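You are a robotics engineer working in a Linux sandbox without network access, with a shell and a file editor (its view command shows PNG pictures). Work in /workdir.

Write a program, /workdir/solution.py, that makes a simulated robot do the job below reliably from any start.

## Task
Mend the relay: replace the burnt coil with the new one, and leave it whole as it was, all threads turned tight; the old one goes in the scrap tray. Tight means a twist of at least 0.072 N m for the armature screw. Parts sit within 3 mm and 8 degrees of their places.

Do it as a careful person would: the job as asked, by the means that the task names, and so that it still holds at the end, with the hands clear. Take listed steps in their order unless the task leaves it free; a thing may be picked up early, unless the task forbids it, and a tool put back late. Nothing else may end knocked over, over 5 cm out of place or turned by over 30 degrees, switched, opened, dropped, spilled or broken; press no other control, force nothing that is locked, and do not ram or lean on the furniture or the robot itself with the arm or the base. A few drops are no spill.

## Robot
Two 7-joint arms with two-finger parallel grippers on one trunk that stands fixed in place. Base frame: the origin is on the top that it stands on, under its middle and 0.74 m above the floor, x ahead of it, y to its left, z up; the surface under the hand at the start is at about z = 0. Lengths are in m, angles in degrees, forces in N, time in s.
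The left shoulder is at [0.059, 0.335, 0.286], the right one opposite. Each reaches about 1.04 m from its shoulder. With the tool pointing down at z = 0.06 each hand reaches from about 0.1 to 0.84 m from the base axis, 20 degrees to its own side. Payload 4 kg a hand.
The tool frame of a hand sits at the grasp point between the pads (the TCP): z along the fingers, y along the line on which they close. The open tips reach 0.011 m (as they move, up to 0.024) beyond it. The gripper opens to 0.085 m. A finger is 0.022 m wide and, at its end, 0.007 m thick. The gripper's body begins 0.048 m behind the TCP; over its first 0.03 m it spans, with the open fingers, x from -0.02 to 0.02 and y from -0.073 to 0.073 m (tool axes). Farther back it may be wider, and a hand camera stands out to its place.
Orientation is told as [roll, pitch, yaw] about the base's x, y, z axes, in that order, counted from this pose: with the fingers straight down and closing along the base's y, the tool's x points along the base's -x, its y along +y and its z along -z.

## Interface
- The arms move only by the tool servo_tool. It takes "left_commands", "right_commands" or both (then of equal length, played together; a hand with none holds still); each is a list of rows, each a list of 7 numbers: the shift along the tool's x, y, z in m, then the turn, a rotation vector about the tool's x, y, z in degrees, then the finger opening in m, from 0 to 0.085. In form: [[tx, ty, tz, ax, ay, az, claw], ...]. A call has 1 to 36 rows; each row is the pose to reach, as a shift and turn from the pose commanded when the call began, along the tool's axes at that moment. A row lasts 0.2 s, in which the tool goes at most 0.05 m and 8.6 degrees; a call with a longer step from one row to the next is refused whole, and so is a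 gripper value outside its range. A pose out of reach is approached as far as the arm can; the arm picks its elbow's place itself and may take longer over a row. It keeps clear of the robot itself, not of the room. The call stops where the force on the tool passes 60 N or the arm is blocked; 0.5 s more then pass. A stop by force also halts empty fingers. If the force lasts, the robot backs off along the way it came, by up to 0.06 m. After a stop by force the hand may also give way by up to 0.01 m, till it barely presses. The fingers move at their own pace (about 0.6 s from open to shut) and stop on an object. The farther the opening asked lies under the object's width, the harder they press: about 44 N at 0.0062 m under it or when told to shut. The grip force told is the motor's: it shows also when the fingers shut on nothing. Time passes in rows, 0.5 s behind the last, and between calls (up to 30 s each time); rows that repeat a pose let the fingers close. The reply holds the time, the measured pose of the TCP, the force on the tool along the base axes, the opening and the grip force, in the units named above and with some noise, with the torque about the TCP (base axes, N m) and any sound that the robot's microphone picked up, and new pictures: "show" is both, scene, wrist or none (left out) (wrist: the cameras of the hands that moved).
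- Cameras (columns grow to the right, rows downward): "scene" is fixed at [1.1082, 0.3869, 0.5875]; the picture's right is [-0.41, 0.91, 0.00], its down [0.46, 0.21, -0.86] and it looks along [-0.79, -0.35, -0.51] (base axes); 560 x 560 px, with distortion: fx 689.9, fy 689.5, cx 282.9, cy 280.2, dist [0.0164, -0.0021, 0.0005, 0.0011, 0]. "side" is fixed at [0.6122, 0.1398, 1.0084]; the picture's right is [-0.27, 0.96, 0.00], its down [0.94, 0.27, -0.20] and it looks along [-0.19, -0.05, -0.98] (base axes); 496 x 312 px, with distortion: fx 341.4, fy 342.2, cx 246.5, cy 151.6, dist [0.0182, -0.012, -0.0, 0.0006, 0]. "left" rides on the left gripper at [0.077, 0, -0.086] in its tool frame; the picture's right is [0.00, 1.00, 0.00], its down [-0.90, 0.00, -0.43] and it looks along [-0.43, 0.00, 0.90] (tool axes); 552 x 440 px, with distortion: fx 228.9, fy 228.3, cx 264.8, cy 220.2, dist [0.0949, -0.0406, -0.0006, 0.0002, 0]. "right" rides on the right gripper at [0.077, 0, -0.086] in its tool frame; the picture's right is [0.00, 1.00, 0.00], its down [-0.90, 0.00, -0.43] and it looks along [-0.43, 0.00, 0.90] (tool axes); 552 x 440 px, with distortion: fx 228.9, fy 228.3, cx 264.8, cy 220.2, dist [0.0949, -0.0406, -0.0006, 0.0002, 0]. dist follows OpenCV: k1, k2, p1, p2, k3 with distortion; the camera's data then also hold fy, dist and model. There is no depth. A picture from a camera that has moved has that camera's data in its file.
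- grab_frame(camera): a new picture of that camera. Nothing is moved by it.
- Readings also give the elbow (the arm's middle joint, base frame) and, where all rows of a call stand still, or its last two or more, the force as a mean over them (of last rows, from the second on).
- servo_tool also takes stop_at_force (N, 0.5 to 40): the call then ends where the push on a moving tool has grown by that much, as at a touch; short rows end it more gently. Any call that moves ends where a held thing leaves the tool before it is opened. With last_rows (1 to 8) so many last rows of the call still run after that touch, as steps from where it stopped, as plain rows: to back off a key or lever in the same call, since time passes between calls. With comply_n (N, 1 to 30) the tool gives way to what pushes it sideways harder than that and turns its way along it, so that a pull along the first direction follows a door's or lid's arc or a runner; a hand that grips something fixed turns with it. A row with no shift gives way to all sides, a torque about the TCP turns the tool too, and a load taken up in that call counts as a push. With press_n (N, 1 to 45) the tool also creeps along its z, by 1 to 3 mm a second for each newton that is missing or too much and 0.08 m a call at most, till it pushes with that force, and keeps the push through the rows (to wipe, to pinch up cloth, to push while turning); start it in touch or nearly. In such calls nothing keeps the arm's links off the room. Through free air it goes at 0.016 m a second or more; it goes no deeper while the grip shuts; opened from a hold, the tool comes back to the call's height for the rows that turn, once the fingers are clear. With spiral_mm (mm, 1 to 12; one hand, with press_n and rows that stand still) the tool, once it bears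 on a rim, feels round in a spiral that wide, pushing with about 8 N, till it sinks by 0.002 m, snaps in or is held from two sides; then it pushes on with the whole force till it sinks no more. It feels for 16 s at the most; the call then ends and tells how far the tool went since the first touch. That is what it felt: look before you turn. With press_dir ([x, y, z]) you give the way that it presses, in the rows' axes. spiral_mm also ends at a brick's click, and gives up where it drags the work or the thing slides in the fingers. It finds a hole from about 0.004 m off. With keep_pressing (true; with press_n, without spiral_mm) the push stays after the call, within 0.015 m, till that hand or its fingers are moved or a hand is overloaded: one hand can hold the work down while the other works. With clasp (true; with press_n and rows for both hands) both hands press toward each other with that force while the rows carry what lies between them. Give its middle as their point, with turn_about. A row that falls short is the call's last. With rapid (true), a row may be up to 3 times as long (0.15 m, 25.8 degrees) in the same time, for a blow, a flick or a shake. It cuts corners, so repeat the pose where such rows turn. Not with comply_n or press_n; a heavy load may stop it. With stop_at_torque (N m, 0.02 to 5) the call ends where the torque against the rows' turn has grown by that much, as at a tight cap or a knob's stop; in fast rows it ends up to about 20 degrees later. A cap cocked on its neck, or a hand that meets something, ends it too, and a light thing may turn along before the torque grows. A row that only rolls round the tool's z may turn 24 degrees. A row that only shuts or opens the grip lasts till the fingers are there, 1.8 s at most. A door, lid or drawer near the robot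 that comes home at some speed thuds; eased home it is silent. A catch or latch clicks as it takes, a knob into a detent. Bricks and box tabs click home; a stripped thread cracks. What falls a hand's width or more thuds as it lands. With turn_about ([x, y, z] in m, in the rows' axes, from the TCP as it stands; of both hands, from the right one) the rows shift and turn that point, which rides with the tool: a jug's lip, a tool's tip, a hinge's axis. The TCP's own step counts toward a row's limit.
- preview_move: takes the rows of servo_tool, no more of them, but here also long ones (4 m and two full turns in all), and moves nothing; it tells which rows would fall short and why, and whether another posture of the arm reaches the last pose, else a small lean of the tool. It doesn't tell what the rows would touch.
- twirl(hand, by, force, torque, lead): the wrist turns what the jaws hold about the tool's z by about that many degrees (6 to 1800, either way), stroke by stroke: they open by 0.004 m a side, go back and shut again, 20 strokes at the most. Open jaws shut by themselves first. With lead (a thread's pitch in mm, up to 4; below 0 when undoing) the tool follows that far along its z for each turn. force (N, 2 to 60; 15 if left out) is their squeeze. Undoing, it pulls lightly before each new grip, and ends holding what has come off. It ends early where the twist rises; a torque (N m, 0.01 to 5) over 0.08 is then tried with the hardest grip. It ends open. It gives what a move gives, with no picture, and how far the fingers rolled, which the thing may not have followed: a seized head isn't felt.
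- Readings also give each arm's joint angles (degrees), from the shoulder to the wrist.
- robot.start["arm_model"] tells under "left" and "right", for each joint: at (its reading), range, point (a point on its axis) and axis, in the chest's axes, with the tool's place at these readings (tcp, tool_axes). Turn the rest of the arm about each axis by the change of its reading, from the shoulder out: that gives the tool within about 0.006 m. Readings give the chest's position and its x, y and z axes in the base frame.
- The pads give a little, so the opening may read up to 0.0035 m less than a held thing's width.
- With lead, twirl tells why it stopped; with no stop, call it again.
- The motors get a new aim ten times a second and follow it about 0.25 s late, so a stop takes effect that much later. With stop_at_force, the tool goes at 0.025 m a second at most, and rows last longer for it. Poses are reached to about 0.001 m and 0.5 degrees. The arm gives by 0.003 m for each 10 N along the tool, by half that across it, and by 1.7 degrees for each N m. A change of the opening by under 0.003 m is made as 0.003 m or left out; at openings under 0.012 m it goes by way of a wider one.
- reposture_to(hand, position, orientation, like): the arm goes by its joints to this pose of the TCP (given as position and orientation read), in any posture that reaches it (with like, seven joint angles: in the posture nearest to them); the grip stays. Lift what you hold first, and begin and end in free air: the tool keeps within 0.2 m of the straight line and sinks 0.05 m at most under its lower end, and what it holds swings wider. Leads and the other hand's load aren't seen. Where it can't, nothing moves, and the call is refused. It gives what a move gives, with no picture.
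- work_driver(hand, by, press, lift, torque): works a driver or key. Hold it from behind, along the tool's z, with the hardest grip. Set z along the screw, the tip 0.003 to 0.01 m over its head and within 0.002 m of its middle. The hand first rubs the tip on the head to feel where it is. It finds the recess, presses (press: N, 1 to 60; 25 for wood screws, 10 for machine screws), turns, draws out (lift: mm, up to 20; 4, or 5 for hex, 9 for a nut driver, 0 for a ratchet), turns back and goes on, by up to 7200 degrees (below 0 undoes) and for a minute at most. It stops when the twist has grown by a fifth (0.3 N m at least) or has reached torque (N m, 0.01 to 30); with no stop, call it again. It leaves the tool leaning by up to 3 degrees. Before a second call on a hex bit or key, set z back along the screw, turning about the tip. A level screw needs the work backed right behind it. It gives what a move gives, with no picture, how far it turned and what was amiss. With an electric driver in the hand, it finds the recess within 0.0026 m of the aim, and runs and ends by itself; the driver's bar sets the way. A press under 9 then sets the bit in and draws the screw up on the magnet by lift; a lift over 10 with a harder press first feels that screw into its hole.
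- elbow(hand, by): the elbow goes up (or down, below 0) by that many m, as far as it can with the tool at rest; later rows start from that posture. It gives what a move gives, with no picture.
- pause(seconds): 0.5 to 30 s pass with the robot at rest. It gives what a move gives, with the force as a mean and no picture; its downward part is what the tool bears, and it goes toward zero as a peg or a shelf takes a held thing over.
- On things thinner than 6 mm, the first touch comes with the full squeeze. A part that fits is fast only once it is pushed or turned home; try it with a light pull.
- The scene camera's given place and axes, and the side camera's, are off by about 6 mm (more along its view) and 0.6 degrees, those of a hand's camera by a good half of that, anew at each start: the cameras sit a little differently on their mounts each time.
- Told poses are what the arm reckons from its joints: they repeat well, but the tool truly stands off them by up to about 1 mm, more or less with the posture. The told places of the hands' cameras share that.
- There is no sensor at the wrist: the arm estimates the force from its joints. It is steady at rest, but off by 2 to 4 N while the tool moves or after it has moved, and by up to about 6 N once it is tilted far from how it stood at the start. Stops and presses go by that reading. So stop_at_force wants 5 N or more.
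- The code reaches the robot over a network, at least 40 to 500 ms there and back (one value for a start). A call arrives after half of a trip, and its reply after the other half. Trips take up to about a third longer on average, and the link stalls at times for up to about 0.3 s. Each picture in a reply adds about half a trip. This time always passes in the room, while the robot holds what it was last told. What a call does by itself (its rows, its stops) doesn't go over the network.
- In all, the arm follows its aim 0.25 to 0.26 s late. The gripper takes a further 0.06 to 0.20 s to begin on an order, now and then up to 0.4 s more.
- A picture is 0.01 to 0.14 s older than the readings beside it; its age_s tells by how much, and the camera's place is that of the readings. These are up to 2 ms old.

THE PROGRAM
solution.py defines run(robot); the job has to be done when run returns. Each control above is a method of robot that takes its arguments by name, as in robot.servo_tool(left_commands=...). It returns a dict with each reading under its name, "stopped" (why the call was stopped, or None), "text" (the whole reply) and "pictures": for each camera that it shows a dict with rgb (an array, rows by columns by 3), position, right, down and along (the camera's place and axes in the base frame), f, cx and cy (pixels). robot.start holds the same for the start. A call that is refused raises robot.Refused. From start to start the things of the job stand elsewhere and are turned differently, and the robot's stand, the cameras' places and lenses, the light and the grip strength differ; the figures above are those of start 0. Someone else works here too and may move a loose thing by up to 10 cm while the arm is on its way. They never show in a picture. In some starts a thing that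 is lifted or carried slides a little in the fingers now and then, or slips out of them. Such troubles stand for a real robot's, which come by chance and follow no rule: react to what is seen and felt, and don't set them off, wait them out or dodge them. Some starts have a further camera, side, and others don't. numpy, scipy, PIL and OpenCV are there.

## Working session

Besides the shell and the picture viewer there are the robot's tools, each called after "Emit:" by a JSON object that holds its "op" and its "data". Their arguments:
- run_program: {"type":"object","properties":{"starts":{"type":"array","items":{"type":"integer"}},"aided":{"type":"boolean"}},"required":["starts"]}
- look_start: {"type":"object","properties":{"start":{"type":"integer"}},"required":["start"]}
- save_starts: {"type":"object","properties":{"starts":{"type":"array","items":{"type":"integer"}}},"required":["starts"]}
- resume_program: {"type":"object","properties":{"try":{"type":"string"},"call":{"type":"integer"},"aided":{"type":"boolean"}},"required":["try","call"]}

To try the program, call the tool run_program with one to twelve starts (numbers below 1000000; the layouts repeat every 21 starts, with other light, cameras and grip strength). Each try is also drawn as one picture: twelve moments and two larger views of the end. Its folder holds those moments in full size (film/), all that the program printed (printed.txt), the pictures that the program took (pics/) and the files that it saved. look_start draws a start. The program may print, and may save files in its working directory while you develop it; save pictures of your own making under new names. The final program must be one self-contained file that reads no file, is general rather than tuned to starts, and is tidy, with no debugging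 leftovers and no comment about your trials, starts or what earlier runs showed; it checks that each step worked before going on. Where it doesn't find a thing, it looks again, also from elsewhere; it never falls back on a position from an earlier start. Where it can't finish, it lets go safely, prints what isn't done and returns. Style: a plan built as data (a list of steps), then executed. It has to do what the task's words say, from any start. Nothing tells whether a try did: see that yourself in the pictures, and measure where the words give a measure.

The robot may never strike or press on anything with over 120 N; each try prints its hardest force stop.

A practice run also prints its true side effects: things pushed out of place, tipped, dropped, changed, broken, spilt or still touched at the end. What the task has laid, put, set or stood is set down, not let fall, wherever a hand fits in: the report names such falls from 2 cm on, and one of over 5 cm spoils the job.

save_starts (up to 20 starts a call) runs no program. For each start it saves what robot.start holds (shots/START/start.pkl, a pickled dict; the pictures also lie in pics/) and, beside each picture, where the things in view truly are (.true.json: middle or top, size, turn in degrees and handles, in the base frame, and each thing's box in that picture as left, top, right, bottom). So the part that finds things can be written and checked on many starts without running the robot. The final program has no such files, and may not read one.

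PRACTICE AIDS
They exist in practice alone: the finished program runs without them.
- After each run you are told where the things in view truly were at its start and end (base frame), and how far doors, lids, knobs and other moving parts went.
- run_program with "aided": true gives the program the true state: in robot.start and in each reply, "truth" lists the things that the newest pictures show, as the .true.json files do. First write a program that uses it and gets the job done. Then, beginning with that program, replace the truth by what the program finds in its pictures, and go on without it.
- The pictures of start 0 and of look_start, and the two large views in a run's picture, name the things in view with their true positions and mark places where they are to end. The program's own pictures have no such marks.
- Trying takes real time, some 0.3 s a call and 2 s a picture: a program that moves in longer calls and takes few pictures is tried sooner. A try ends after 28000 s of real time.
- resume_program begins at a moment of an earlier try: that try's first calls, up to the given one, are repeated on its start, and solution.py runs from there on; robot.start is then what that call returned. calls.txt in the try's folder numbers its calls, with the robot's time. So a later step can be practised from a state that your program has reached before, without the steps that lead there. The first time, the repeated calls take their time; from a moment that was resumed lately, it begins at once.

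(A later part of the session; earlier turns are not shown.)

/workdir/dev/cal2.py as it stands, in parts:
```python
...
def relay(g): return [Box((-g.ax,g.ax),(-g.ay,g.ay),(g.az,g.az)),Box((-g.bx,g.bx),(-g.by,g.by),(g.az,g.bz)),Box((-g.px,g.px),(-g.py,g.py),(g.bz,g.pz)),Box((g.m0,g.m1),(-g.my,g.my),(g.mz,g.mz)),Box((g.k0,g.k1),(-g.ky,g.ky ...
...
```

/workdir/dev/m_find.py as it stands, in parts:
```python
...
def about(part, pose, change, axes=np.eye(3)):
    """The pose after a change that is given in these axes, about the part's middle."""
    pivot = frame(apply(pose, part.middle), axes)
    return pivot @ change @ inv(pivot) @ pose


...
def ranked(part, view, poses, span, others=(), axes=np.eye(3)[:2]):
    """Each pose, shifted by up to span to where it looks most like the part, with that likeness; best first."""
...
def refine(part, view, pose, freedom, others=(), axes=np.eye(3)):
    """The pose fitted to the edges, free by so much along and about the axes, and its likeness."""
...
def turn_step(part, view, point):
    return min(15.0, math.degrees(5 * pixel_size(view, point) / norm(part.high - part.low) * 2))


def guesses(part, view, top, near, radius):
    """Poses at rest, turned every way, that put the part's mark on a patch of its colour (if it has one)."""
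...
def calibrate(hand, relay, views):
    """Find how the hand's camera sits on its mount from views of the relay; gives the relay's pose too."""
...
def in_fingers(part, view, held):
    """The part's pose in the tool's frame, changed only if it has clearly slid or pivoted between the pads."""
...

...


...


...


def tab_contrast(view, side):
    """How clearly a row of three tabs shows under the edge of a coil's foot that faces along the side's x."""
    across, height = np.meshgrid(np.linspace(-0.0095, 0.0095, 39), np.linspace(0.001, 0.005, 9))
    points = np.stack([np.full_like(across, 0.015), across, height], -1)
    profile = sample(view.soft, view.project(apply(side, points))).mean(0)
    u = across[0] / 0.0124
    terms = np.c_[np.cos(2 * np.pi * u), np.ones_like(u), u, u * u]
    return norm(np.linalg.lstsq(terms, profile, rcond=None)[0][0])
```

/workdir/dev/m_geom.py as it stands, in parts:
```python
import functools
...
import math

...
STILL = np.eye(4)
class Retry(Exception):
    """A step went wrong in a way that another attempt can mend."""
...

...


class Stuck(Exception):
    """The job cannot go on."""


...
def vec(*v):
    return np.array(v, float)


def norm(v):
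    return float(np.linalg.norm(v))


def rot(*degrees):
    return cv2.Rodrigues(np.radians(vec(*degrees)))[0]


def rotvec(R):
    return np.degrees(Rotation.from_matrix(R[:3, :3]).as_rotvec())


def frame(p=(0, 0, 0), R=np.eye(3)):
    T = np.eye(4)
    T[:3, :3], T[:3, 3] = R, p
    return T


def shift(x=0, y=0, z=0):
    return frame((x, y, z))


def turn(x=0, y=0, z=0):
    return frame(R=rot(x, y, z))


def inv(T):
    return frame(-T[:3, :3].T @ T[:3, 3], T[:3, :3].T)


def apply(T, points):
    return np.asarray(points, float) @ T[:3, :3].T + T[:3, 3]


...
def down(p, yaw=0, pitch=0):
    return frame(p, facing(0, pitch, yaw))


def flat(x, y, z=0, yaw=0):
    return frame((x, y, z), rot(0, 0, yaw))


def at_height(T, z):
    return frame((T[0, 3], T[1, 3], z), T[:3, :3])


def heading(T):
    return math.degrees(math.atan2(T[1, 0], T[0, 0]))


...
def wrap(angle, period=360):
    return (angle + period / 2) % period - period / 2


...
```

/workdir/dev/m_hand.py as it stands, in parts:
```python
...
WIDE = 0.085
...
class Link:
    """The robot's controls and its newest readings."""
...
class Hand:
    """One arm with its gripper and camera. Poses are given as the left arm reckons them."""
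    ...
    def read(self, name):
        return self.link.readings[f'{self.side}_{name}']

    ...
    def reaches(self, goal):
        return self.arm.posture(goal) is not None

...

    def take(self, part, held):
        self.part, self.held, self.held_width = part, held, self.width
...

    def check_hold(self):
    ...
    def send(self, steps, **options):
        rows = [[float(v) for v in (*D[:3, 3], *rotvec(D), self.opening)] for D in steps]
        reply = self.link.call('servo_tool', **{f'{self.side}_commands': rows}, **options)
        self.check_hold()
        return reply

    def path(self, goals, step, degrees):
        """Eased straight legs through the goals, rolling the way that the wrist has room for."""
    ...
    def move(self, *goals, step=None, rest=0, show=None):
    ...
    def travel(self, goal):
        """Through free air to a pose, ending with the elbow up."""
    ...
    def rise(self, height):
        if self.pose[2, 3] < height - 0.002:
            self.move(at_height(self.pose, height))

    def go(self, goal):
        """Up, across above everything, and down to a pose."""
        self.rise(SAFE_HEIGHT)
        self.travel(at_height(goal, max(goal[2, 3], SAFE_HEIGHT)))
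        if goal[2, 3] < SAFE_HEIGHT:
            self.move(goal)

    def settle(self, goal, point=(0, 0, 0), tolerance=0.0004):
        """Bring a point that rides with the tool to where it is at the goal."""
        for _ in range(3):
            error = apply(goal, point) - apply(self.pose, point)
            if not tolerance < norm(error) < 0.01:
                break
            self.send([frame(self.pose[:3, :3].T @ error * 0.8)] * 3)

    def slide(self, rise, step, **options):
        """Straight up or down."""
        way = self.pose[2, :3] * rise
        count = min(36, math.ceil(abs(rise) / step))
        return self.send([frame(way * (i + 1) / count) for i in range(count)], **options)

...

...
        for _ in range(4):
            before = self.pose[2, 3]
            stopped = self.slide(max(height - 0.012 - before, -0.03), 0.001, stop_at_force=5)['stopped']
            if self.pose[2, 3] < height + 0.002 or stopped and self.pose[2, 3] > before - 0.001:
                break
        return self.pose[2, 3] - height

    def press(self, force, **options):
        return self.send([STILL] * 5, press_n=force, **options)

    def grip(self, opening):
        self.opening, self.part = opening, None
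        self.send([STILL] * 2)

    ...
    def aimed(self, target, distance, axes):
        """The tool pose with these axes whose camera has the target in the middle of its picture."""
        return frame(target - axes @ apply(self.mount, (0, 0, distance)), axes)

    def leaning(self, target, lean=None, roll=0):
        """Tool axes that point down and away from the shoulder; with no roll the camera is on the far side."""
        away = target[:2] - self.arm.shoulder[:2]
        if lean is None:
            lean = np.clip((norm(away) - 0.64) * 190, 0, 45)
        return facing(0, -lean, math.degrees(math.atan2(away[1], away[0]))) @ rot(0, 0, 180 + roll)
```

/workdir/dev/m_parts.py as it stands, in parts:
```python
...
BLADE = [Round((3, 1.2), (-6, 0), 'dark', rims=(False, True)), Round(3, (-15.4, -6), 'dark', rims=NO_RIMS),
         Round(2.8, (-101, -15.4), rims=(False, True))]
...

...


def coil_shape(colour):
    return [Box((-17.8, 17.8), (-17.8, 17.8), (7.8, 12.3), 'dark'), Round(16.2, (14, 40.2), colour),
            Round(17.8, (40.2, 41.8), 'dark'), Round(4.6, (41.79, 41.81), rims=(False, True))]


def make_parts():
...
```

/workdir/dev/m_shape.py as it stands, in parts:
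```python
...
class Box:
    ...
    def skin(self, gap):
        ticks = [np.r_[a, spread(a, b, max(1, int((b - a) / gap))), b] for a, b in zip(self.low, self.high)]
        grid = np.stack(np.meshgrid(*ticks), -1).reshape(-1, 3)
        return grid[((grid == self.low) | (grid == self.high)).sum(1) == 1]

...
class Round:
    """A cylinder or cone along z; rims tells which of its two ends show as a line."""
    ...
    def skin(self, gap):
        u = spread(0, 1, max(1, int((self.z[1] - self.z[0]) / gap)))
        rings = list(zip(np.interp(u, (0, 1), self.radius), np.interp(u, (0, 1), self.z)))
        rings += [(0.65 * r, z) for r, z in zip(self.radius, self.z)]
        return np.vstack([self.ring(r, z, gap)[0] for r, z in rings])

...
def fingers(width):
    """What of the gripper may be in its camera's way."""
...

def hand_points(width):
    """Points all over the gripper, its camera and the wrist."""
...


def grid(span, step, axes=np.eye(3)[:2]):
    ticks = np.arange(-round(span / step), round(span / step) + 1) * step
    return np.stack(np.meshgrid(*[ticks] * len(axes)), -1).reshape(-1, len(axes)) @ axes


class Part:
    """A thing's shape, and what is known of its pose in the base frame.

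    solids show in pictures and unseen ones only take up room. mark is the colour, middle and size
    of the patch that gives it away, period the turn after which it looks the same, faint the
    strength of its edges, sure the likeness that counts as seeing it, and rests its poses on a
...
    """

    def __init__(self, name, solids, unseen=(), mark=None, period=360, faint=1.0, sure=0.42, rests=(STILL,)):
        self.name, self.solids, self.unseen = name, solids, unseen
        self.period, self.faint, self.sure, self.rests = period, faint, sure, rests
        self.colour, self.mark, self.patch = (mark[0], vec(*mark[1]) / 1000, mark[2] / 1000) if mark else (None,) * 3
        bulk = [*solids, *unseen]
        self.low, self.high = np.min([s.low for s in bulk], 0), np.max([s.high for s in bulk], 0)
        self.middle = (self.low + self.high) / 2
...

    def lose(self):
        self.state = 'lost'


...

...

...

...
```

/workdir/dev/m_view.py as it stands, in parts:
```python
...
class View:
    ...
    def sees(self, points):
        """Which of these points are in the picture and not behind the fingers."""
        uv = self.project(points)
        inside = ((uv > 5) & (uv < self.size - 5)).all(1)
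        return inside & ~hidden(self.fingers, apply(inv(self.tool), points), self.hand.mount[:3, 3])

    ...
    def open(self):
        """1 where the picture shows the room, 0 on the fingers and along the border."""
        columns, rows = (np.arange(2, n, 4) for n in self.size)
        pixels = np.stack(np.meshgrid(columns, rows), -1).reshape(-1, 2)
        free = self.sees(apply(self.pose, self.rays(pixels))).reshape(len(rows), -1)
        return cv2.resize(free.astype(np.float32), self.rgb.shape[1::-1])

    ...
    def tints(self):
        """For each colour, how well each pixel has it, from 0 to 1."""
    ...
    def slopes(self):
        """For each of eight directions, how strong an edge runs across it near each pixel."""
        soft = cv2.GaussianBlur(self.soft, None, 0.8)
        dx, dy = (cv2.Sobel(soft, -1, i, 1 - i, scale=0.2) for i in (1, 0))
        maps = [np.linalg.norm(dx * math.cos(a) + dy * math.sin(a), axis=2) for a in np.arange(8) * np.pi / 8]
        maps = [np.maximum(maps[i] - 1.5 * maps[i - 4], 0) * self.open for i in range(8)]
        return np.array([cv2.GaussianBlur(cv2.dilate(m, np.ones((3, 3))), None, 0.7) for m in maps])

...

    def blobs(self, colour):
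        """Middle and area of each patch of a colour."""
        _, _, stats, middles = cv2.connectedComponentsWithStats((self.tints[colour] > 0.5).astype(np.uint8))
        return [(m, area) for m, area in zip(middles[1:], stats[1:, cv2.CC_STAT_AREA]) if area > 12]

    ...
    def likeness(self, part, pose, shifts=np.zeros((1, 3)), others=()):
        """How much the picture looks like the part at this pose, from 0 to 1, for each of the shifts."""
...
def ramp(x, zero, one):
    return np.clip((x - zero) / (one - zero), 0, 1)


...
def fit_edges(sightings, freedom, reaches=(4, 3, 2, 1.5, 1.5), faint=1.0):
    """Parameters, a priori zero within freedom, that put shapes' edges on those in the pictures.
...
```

View /workdir/m.png

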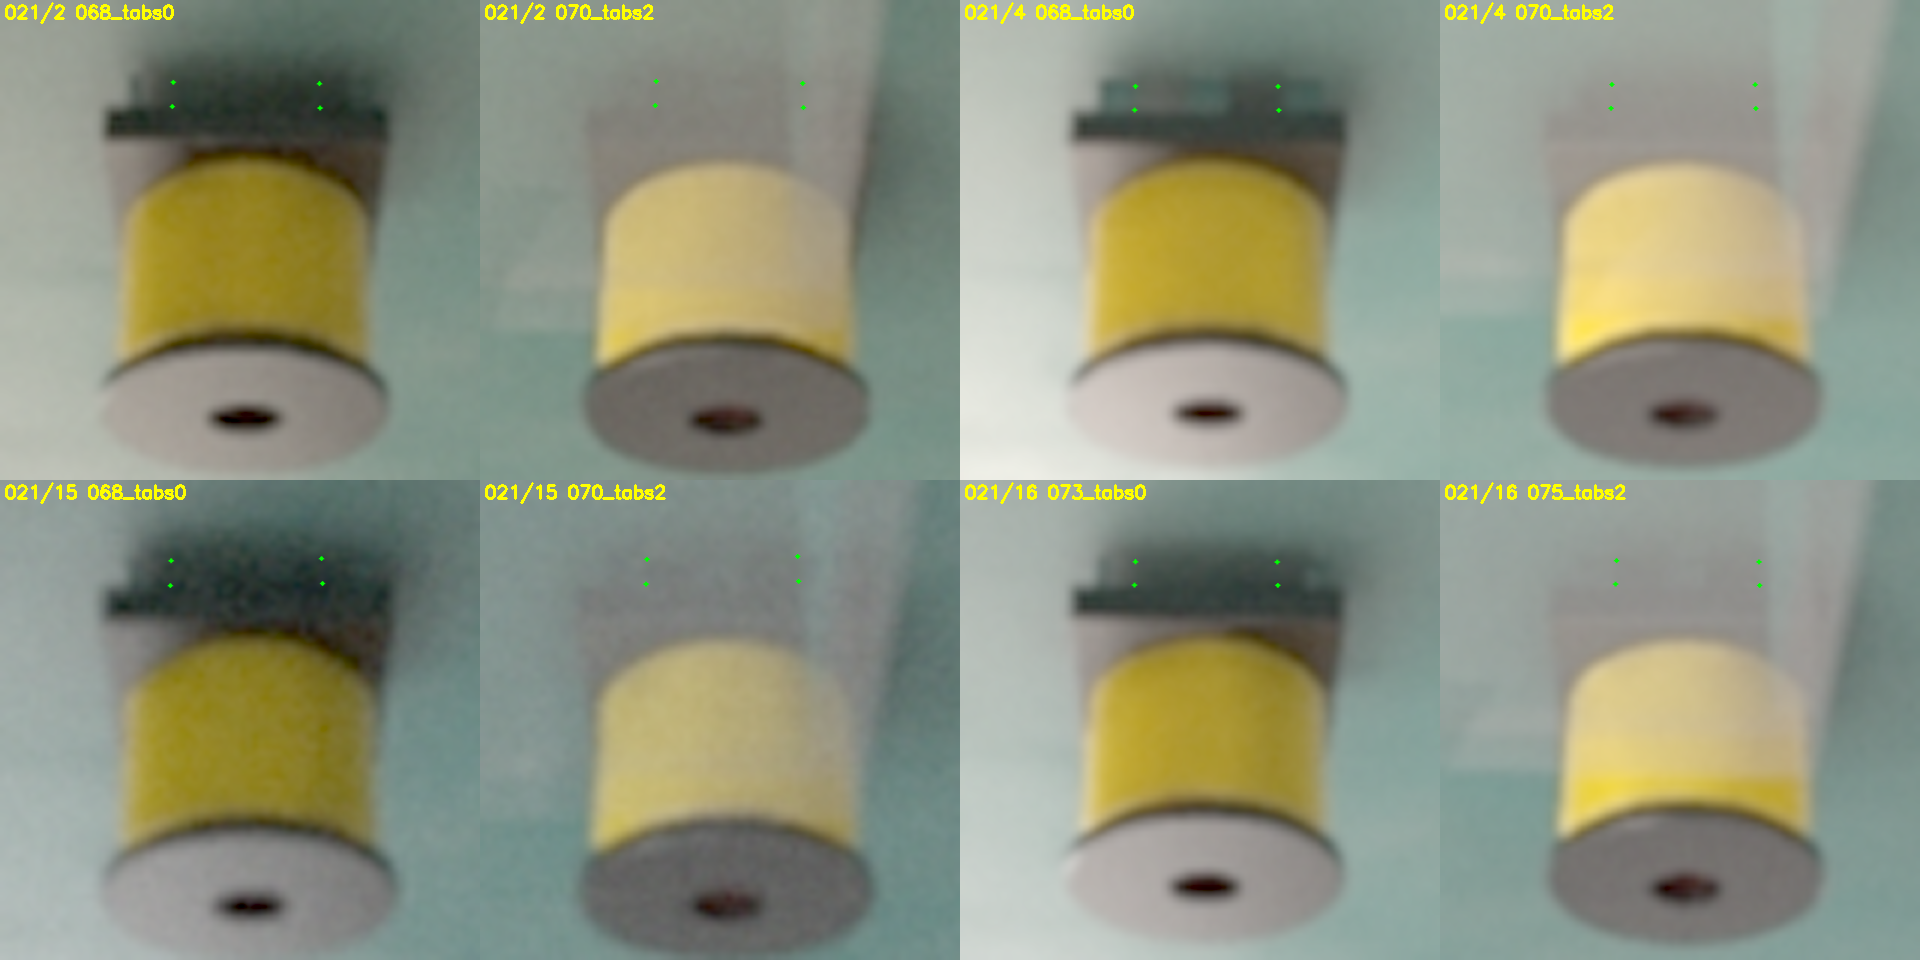

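```bash
cd /workdir && python - <<'EOF'
import re
def sub(fn,a,b):
    s=open(fn).read(); assert s.count(a)==1,(fn,a,s.count(a)); open(fn,'w').write(s.replace(a,b))
sub('dev/m_geom.py','import functools\n','import functools\nimport itertools\n')
sub('dev/m_geom.py','''class Stuck(Exception):''','''class Unscrew(Retry):
    """The work has to be taken up again from undoing the screw."""


class Stuck(Exception):''')
sub('dev/m_shape.py','''def hand_points(width):
    """Points all over the gripper, its camera and the wrist."""
    solids = fingers(width)[1:] + [Box((-35, 35), (-42, 42), (-130, -75)), Box((58, 96), (-22, 22), (-108, -70)),
                                   Round(48, (-300, -130))]
    return np.vstack([s.skin(0.1 * norm(s.high - s.low) + 0.005) for s in solids])
''','''def hand_points(width):
    """Points all over the gripper, its camera and the wrist."""
    boxes = fingers(width)[1:] + [Box((-35, 35), (-42, 42), (-130, -75)), Box((58, 96), (-22, 22), (-108, -70))]
    corners = [corner for box in boxes for corner in itertools.product(*zip(box.low, box.high))]
    return np.vstack([corners, Round(48, (-300, -130)).skin(0.03), *(box.skin(0.015) for box in boxes)])
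''')
sub('dev/m_shape.py','''    level top, the proper one first.
''','''    level top, the proper one first. Its state is lost, loose (found as it happens to lie), parked
    (upright on the bare table), held or fitted (in the relay).
''')
sub('dev/m_shape.py','''    def lose(self):
        self.state = 'lost'
''','''    def lose(self):
        self.state = 'lost'


class Relief:
    """The heights of some parts on the table, grown sideways by a margin."""

    def __init__(self, parts, top, margin):
        heights = np.full((400, 400), top, np.float32)
        for part in parts:
            points = apply(part.pose, part.points)
            np.maximum.at(heights, self.cells(points), points[:, 2])
        self.heights = cv2.dilate(heights, cv2.getStructuringElement(cv2.MORPH_ELLIPSE, [2 * round(margin / 0.004) + 1] * 2))

    @staticmethod
    def cells(points):
        return tuple(np.clip((points[:, :2] + (0.3, 0.7)) / 0.004, 0, 399).astype(int).T)

    def sunk(self, points):
        """How deep the deepest of these points lies under the relief."""
        return (self.heights[self.cells(points)] - points[:, 2]).max()
''')
sub('dev/m_view.py','''    def blobs(self, colour):''','''    def clutter(self, points):
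        """The share of these points that shows something other than bare table."""
        cells = self.cells(points, np.zeros((1, 3)))
        return np.maximum(ramp(self.slopes.max(0)[cells], 0.5, 1.0), self.tints['pale'][cells]).mean()

    def blobs(self, colour):''')
sub('dev/m_parts.py','''def coil_shape(colour):''','''SEATS = {'cover': shift(z=0.025), 'armature': shift(0.008, 0, 0.077),
         'burnt coil': shift(0.006, 0, 0.032), 'new coil': shift(0.006, 0, 0.032)}


def coil_shape(colour):''')
sub('dev/m_find.py','''def tab_contrast(view, side):''','''def pinched(part, held, round_side):
    """The part's pose in the tool's frame once the pads have centred and squared it."""
    normal = held[1, :3] * ((1, 1, 0) if round_side else abs(held[1, :3]) == abs(held[1, :3]).max())
    R = rot(*np.degrees(np.cross(held[:3, :3] @ normal / norm(normal), (0, 1, 0)))) @ held[:3, :3]
    return frame(apply(held, part.middle) * (1, 0, 1) - R @ part.middle, R)


def driver_in_hand(tip):
    """The pose in the tool's frame of a driver that is held from behind and has its tip here."""
    return frame(tip, rot(*np.degrees([-tip[1], tip[0], 0]) / tip[2]) @ rot(0, 0, -90))


def locate_tip(sightings, tip):
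    """Where the driver's tip is in a hand, from (view, that hand's pose) pairs, and how sure that is."""
    shaft, end = (BLADE[:2] + [Round(2.8, (back, -15.4), rims=(False, True))] for back in (-45, -20))
    shifts = grid(0.012, 0.001, np.eye(3))
    scores = np.mean([view.likeness(Part('shaft', shaft), tool @ driver_in_hand(tip), shifts @ tool[:3, :3].T)
                      for view, tool in sightings], 0)
    tip = tip + shifts[scores.argmax()]
    x = fit_edges([(view, end, lambda x, tool=tool: frame(x[3:]) @ tool @ driver_in_hand(tip + x[:3]), None)
                   for view, tool in sightings], [0.002] * 3 + [0.0007] * 3, (3, 2, 1.5, 1.5))
    return scores.max(), tip + x[:3]


def tab_contrast(view, side):''')
sub('dev/m_hand.py','''    def take(self, part, held):
        self.part, self.held, self.held_width = part, held, self.width
''','''    def cramped(self, goal):
        return norm(apply(goal, (0, 0, -0.31)) - self.arm.shoulder) < 0.31

    def take(self, part, held):
        self.part, self.held, self.held_width = part, held, self.width
        part.state = 'held'
''')
s=open('dev/m_hand.py').read()
a=s.index('    def lower(self, height):'); b=s.index('    def press(self')
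s=s[:a]+'''    def advance(self, goal):
        """Straight to a pose that is turned as the tool is, unless something is in the way."""
        way = (inv(self.pose) @ goal)[:3, 3]
        count = min(36, math.ceil(norm(way) / 0.004))
        return not self.send([frame(way * (i + 1) / count) for i in range(count)], stop_at_force=8)['stopped']

    def lower(self, goal):
        """Set the held part down where it should touch at the goal; gives how far above that the hand ends."""
        height, over = goal[2, 3], shift(z=0.013) @ goal
        if self.pose[2, 3] < height + 0.02 or self.advance(over):
            self.settle(over, apply(self.held, self.part.middle))
        for _ in range(4):
            before = self.pose[2, 3]
            stopped = self.slide(max(height - 0.012 - before, -0.03), 0.001, stop_at_force=5)['stopped']
            if self.pose[2, 3] < height + 0.002 or stopped and self.pose[2, 3] > before - 0.001:
                break
        return self.pose[2, 3] - height

'''+s[b:]
open('dev/m_hand.py','w').write(s)
EOF
cat > dev/m_bench.py <<'EOF'


# ---------------------------------------------------------------- finding, taking and putting

LEVEL = (0.004, 0.004, 0, 0, 0, 5)
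FREE = (0.004, 0.004, 0.004, 5, 5, 5)
AHEAD = vec(0.48, 0.1, 0)
STATIONS = [down((0.6, 0.17, 0.28), 10, -15), down((0.32, 0.17, 0.32)), down((0.36, 0.17, 0.33), 180)]
RIGHT_REST = down((0.42, -0.29, 0.42), 180)
DRIVER_GRIP = down((-0.019, 0, 0.026), 180)

# The TCP's height over an upright part's foot, the opening to come with and the width to expect.
GRIPS = {'cover': (0.05, WIDE, 0.055), 'armature': (0.0255, 0.045, 0.022),
         'burnt coil': (0.04, 0.055, 0.034), 'new coil': (0.026, 0.06, 0.036)}


class Bench:
    """What is known of the things on the table, and how the hands handle them."""

    def __init__(self, robot):
        self.link = Link(robot)
        self.left, self.right = Hand(self.link, 'left'), Hand(self.link, 'right')
        self.parts = make_parts()
        self.relay, self.cover, self.armature, self.burnt, self.coil, self.driver, self.tray = self.parts.values()
        self.overviews = []

    @property
    def top(self):
        return 0 if self.relay.pose is None else self.relay.pose[2, 3]

    def seat(self, part):
        return self.relay.pose @ SEATS[part.name]

    def seated(self, part):
        """Whether the part's pose is that of its place in the relay."""
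        if part.name not in SEATS:
            return False
        miss = inv(self.seat(part)) @ part.pose
        return norm(miss[:3, 3]) < 0.004 and miss[2, 2] > 0.99 and abs(wrap(heading(miss), part.period)) < 8

    def besides(self, part):
        return [p for p in self.parts.values() if p is not part and p.state not in ('lost', 'held')]

    def in_front(self, part, pose):
        """The shapes that may hide the part, leaving out the one that it is in."""
        def contains(other):
            point = apply(inv(other.pose) @ pose, part.middle)
            return (point > other.low).all() and (point < other.high).all()

        return [([*p.solids, *p.unseen], p.pose) for p in self.besides(part) if not contains(p)]

    def relief(self, part, margin):
        return Relief(self.besides(part), self.top, margin)

    # ------------------------------------------------------------ seeing

    def freedom(self, part):
        return FREE if part.state in ('lost', 'loose') and part not in (self.relay, self.cover, self.tray) else LEVEL

    def match(self, part, view, pose):
        """The likeness and pose of the part in a view, close to this pose."""
        others, step = self.in_front(part, pose), turn_step(part, view, apply(pose, part.middle))
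        turned = [about(part, pose, turn(z=step * i)) for i in range(-2, 3)]
        starts = [pose, ranked(part, view, turned, 0.012, others)[0][1]]
        return max((refine(part, view, start, self.freedom(part), others) for start in starts), key=lambda fit: fit[0])

    def candidates(self, part, view, near, radius):
        """Likeness and pose of the few places in a view that look most like the part; best first."""
        taken = np.vstack([AHEAD + 9, *(apply(p.pose, p.points) for p in self.besides(part) if p is not self.relay)])
        poses = list(guesses(part, view, self.top, near, radius))
        if part.colour and part.name in SEATS:
            poses.append(self.seat(part))
        tried, fits = [], []
        for _, pose in ranked(part, view, poses, 0.015):
            centre = apply(pose, part.middle)
            if (np.linalg.norm(taken - centre, axis=1).min() > 0.01
                    and sum(norm(centre - other) < 0.03 for other in tried) < 3):
                tried.append(centre)
                fits.append(refine(part, view, pose, self.freedom(part), self.in_front(part, pose)))
            if len(fits) == 7:
                break
        return sorted(fits, key=lambda fit: -fit[0])

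    def locate(self, part, views, near=AHEAD, radius=0.6):
        """Take the place where one of the views shows the part and another agrees; tells whether there is one."""
        found = []
        for view in views:
            for score, pose in self.candidates(part, view, near, radius)[:2]:
                if score > part.sure:
                    second = max(self.match(part, other, pose)[0] for other in views if other is not view)
                    if second > 0.8 * part.sure:
                        found.append((score + second, pose))
        if found:
            part.pose = max(found, key=lambda item: item[0])[1]
            part.state = 'fitted' if self.seated(part) else 'loose'
        return bool(found)

    def find(self, part):
        """Look for a lost part, first around where it was, then all over the table."""
        if part.state != 'lost':
            return
        left, views, stations = self.left, [], STATIONS[::-1]
        near = AHEAD if part.pose is None else vec(*part.centre[:2], self.top)
        self.make_room(left)
        if part.pose is not None:
            target = vec(max(near[0], 0.3), max(near[1], AHEAD[1]), self.top)
            stations = [left.aimed(target, 0.33, left.leaning(target, roll=roll)) for roll in (0, -60, 60)] + stations
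        left.opening = WIDE
        for station in stations + [shift(0.05, 0.06) @ station @ turn(z=-40) for station in STATIONS]:
            if left.reaches(station):
                left.go(station)
                views.append(left.look())
                if len(views) > 1 and self.locate(part, views[-3:], near, 0.25 if len(views) < 4 else 0.6):
                    return
            if part is self.cover and len(views) == 3 and norm(near - self.relay.pose[:3, 3]) < 0.05:
                part.pose, part.state = self.seat(part), 'fitted'
                return
        raise Stuck(f'the {part.name} is nowhere to be seen')

    def follow(self, part, view):
        """Bring the part's pose up to date from a view; gives how far it is from where it was thought to be."""
        before = part.centre
        score, pose = self.match(part, view, part.pose)
        if score < part.sure:
            state, part.state = part.state, 'loose'
            wider, elsewhere = (self.candidates(part, view, before, 0.16) or [(0, None)])[0]
            if wider > max(part.sure, score + 0.1):
                pose = elsewhere
            elif score > 0.7 * part.sure:
                part.state = state
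            else:
                part.lose()
                raise Retry(f'the {part.name} is not where it was')
        part.pose = pose
        return norm(part.centre - before)

    def measure(self, hand):
        """Look at the relay from all round, to learn its pose as this arm reckons it and how the camera sits."""
        self.make_room(hand)
        hand.opening = WIDE
        target, views = apply(self.relay.pose, (0, 0, 0.04)), []
        for roll, lean, distance in ((150, 10, 0.27), (60, 5, 0.2), (-30, 15, 0.2), (-120, 5, 0.2), (-120, 20, 0.28)):
            goal = hand.aimed(target, distance, hand.leaning(target, lean, roll))
            if not views:
                hand.go(goal)
            views.append(hand.look(goal))
        mount = hand.mount
        score, pose = calibrate(hand, self.relay, views)
        if score < self.relay.sure:
            hand.mount = mount
            raise Retry(f'the {hand.side} camera does not show the relay clearly')
        if hand is self.left:
            self.relay.pose = pose
            for part in self.parts.values():
                if part.state == 'fitted':
                    part.pose = self.seat(part)
        else:
            hand.offset = hand.offset + (pose - self.relay.pose)[:3, 3]
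        return views

    # ------------------------------------------------------------ handling

    def make_room(self, hand):
        """Take the other hand out of this one's way."""
        if hand is self.left:
            other, goal = self.right, RIGHT_REST
        else:
            other, goal = self.left, down((0.48, self.relay.pose[1, 3] + 0.33, 0.3), 180)
        if norm((other.pose - goal)[:3, 3]) > 0.02:
            other.rise(0.2)
            if other is self.right:
                if other.pose[0, 3] > 0.3:
                    other.rise(0.34)
                else:
                    other.travel(down((0.36, -0.08, 0.36), 180))
            other.travel(goal)

    def best(self, hand, goals, width, part):
        """Which of these tool poses, given in order of preference, the arm takes with the least trouble."""
        relief, points = self.relief(part, 0.006), hand_points(width)

        def trouble(i):
            return (not hand.reaches(goals[i]), max(math.ceil(relief.sunk(apply(goals[i], points)) / 0.004), 0),
                    hand.cramped(goals[i]))

        return min(range(len(goals)), key=trouble)

    def grips(self, hand, part):
        """Ways to take the part as it lies: tool poses, the opening to come with and the width to expect."""
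        pose = part.pose
        if part is self.driver:
            return [pose @ inv(part.rests[0]) @ DRIVER_GRIP @ turn(z=roll) for roll in (0, 180)], 0.06, 0.028
        height, opening, width = GRIPS[part.name]
        if pose[2, 2] < 0.8:
            ups = [pose[:3, 2]] if pose[2, 2] > -0.6 else [pose[:3, 1], -pose[:3, 1]]
            point = part.centre if part is self.armature else apply(pose, (0, 0, 0.032))
            goals = [down(point, math.degrees(math.atan2(-up[1], -up[0])), -30) for up in ups]
            floor = max(self.top, apply(pose, part.points)[:, 2].min()) + 0.002
            width = 0.07 if part is self.armature else 0.034
            lowest = apply(goals[0], hand_points(width))[:, 2].min()
            return [goal @ shift(z=min(lowest - floor, 0) / 0.87) for goal in goals], min(width + 0.026, WIDE), width
        if part.state == 'loose' and part in (self.coil, self.burnt):
            point = apply(pose, (0, 0, 0.033))
            return [frame(point, rot(0, 0, swing) @ hand.leaning(point)) @ shift(z=-0.006)
                    for swing in (0, 25, -25, 55, -55, 90, -90, 180)], 0.06, 0.034
        yaws = (0, 180) if (part is self.armature) == (pose[0, 0] > 0) else (180, 0)
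        return [pose @ down((0, 0, height), yaw) for yaw in yaws], opening, width

    def pick(self, hand, part):
        """Close the hand on the part, following it with the camera on the way in."""
        self.find(part)
        self.make_room(hand)
        goals, opening, width = self.grips(hand, part)
        state, fixed = part.state, part.state == 'fitted' and part is not self.armature
        choice = 0 if state == 'fitted' else self.best(hand, goals, opening, part)

        def goal():
            return self.grips(hand, part)[0][choice]

        def look(*goals):
            view = hand.look(*goals)
            if self.follow(part, view) > 0.02 or part.state != state:
                raise Retry(f'the {part.name} has been moved')

        hand.opening = WIDE
        hand.go(goal() @ shift(z=-0.14))
        if not fixed:
            look()
        hand.opening = opening
        if not fixed:
            look(goal() @ shift(z=-0.05))
        hand.move(goal() @ shift(z=-0.05), rest=1)
        if not hand.advance(goal() @ shift(z=-0.001)):
            if not fixed:
                part.lose()
            raise Retry(f'the fingers met something on their way to the {part.name}')
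        hand.settle(goal())
        if not fixed:
            look()
            if norm((goal() - hand.pose)[:3, 3]) > 0.006:
                raise Retry(f'the {part.name} has shifted')
        hand.grip(0)
        if abs(hand.width - width) > 0.004:
            hand.grip(opening)
            part.lose()
            raise Retry(f'the grip on the {part.name} is not right')
        round_side = part is self.driver or state == 'loose' and part in (self.coil, self.burnt)
        hand.take(part, pinched(part, inv(hand.pose) @ part.pose, round_side))
        hand.release_opening = opening

    def review_hold(self, hand):
        if hand.part in (self.armature, self.burnt, self.coil):
            hand.held = in_fingers(hand.part, hand.look(), hand.held)

    def carry(self, hand, *goals):
        """Take what the hand holds to above the last goal, as low as the other things allow."""
        relief = self.relief(hand.part, 0.016)
        points = np.vstack([apply(hand.held, hand.part.points), hand_points(hand.width)])
        poses = [hand.pose] + hand.path(goals, 0.02, 7)
        heights = []
        for pose in poses:
            body = apply(pose, points)
            heights.append(pose[2, 3] + max(relief.sunk(body) + 0.016, self.top + 0.026 - body[:, 2].min()))
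        heights[0], heights[-1] = max(heights[0], poses[0][2, 3]), max(heights[-1], poses[-1][2, 3] + 0.02)
        hill = np.minimum(np.maximum.accumulate(heights), np.maximum.accumulate(heights[::-1])[::-1])
        hand.move(*(at_height(pose, hill[max(i - 1, 0):i + 2].max()) for i, pose in enumerate(poses)), rest=1)

    def bring(self, hand, place, *via):
        """Carry the held part over a place and lower it till it touches; gives how much too high it stands."""
        self.carry(hand, *via, place @ inv(hand.held))
        held = hand.held
        self.review_hold(hand)
        if hand.held is not held:
            self.carry(hand, place @ inv(hand.held))
        return hand.lower(place @ inv(hand.held))

    def release(self, hand, state, pose):
        """Let go, back off and give a view of the part."""
        part = hand.part
        hand.grip(hand.release_opening)
        part.state, part.pose = state, pose
        hand.move(hand.pose @ shift(z=-0.05), step=0.02)
        hand.opening = WIDE
        return hand.look(hand.pose @ shift(z=-0.04))

    def spot(self, part):
        """A bare place on the open side of the relay, near the one that suits this part."""
        x, y = self.relay.pose[:2, 3]
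        wish = {self.coil: (0.48, y + 0.19), self.cover: (0.62, y + 0.2), self.armature: (x + 0.03, y + 0.1),
                self.burnt: (x - 0.06, y + 0.11)}[part]
        wish, relief = vec(*wish, self.top), self.relief(part, 0.04)
        reach = norm((part.high - part.low)[:2]) / 2 + 0.01
        disc = np.array([p for p in grid(reach, 0.006) if norm(p) < reach])

        def cost(spot):
            points = spot + disc
            seen = [view.clutter(points) for view in self.overviews if view.sees(points).all()]
            return norm(spot - wish) + min(seen, default=0.1) + (relief.sunk(points) > 0.003) * (1 - norm(spot - wish))

        return min((s for s in wish + grid(0.16, 0.02) if 0.085 < s[1] - y < 0.215 and 0.36 < s[0] < 0.72), key=cost)

    def set_down(self, hand):
        """Put the held part on a bare spot, as nearly upright as the grip allows."""
        part = hand.part
        self.review_hold(hand)
        for rest in (STILL, turn(x=90), turn(x=-90), turn(y=90), turn(y=-90), turn(x=180)):
            tool = rest @ inv(hand.held)
            if tool[2, 2] < -0.35 and tool[2, 0] > -0.7:
                break
        lowest = min(apply(rest, part.points)[:, 2].min(), apply(tool, hand_points(hand.width))[:, 2].min() + 0.001)
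        origin = frame(-vec(*apply(rest, part.middle)[:2], lowest)) @ rest
        spot = self.spot(part)
        places = [flat(*spot, yaw + 45 * (part is self.coil)) @ origin for yaw in (0, 90, 180, 270)]
        places.sort(key=lambda place: norm(rotvec(place @ inv(hand.pose @ hand.held))))
        place = places[self.best(hand, [place @ inv(hand.held) for place in places], hand.width + 0.02, part)]
        self.bring(hand, place)
        place = shift(z=self.top - apply(place, part.points)[:, 2].min()) @ place
        self.follow(part, self.release(hand, 'parked' if rest is STILL else 'loose', place))
EOF
./py -c "
import os; os.environ['MODS']='geom hand shape view parts find bench'
from lab import *
print('ok', len(hand_points(.05)))"
```

```text
ok 332
```

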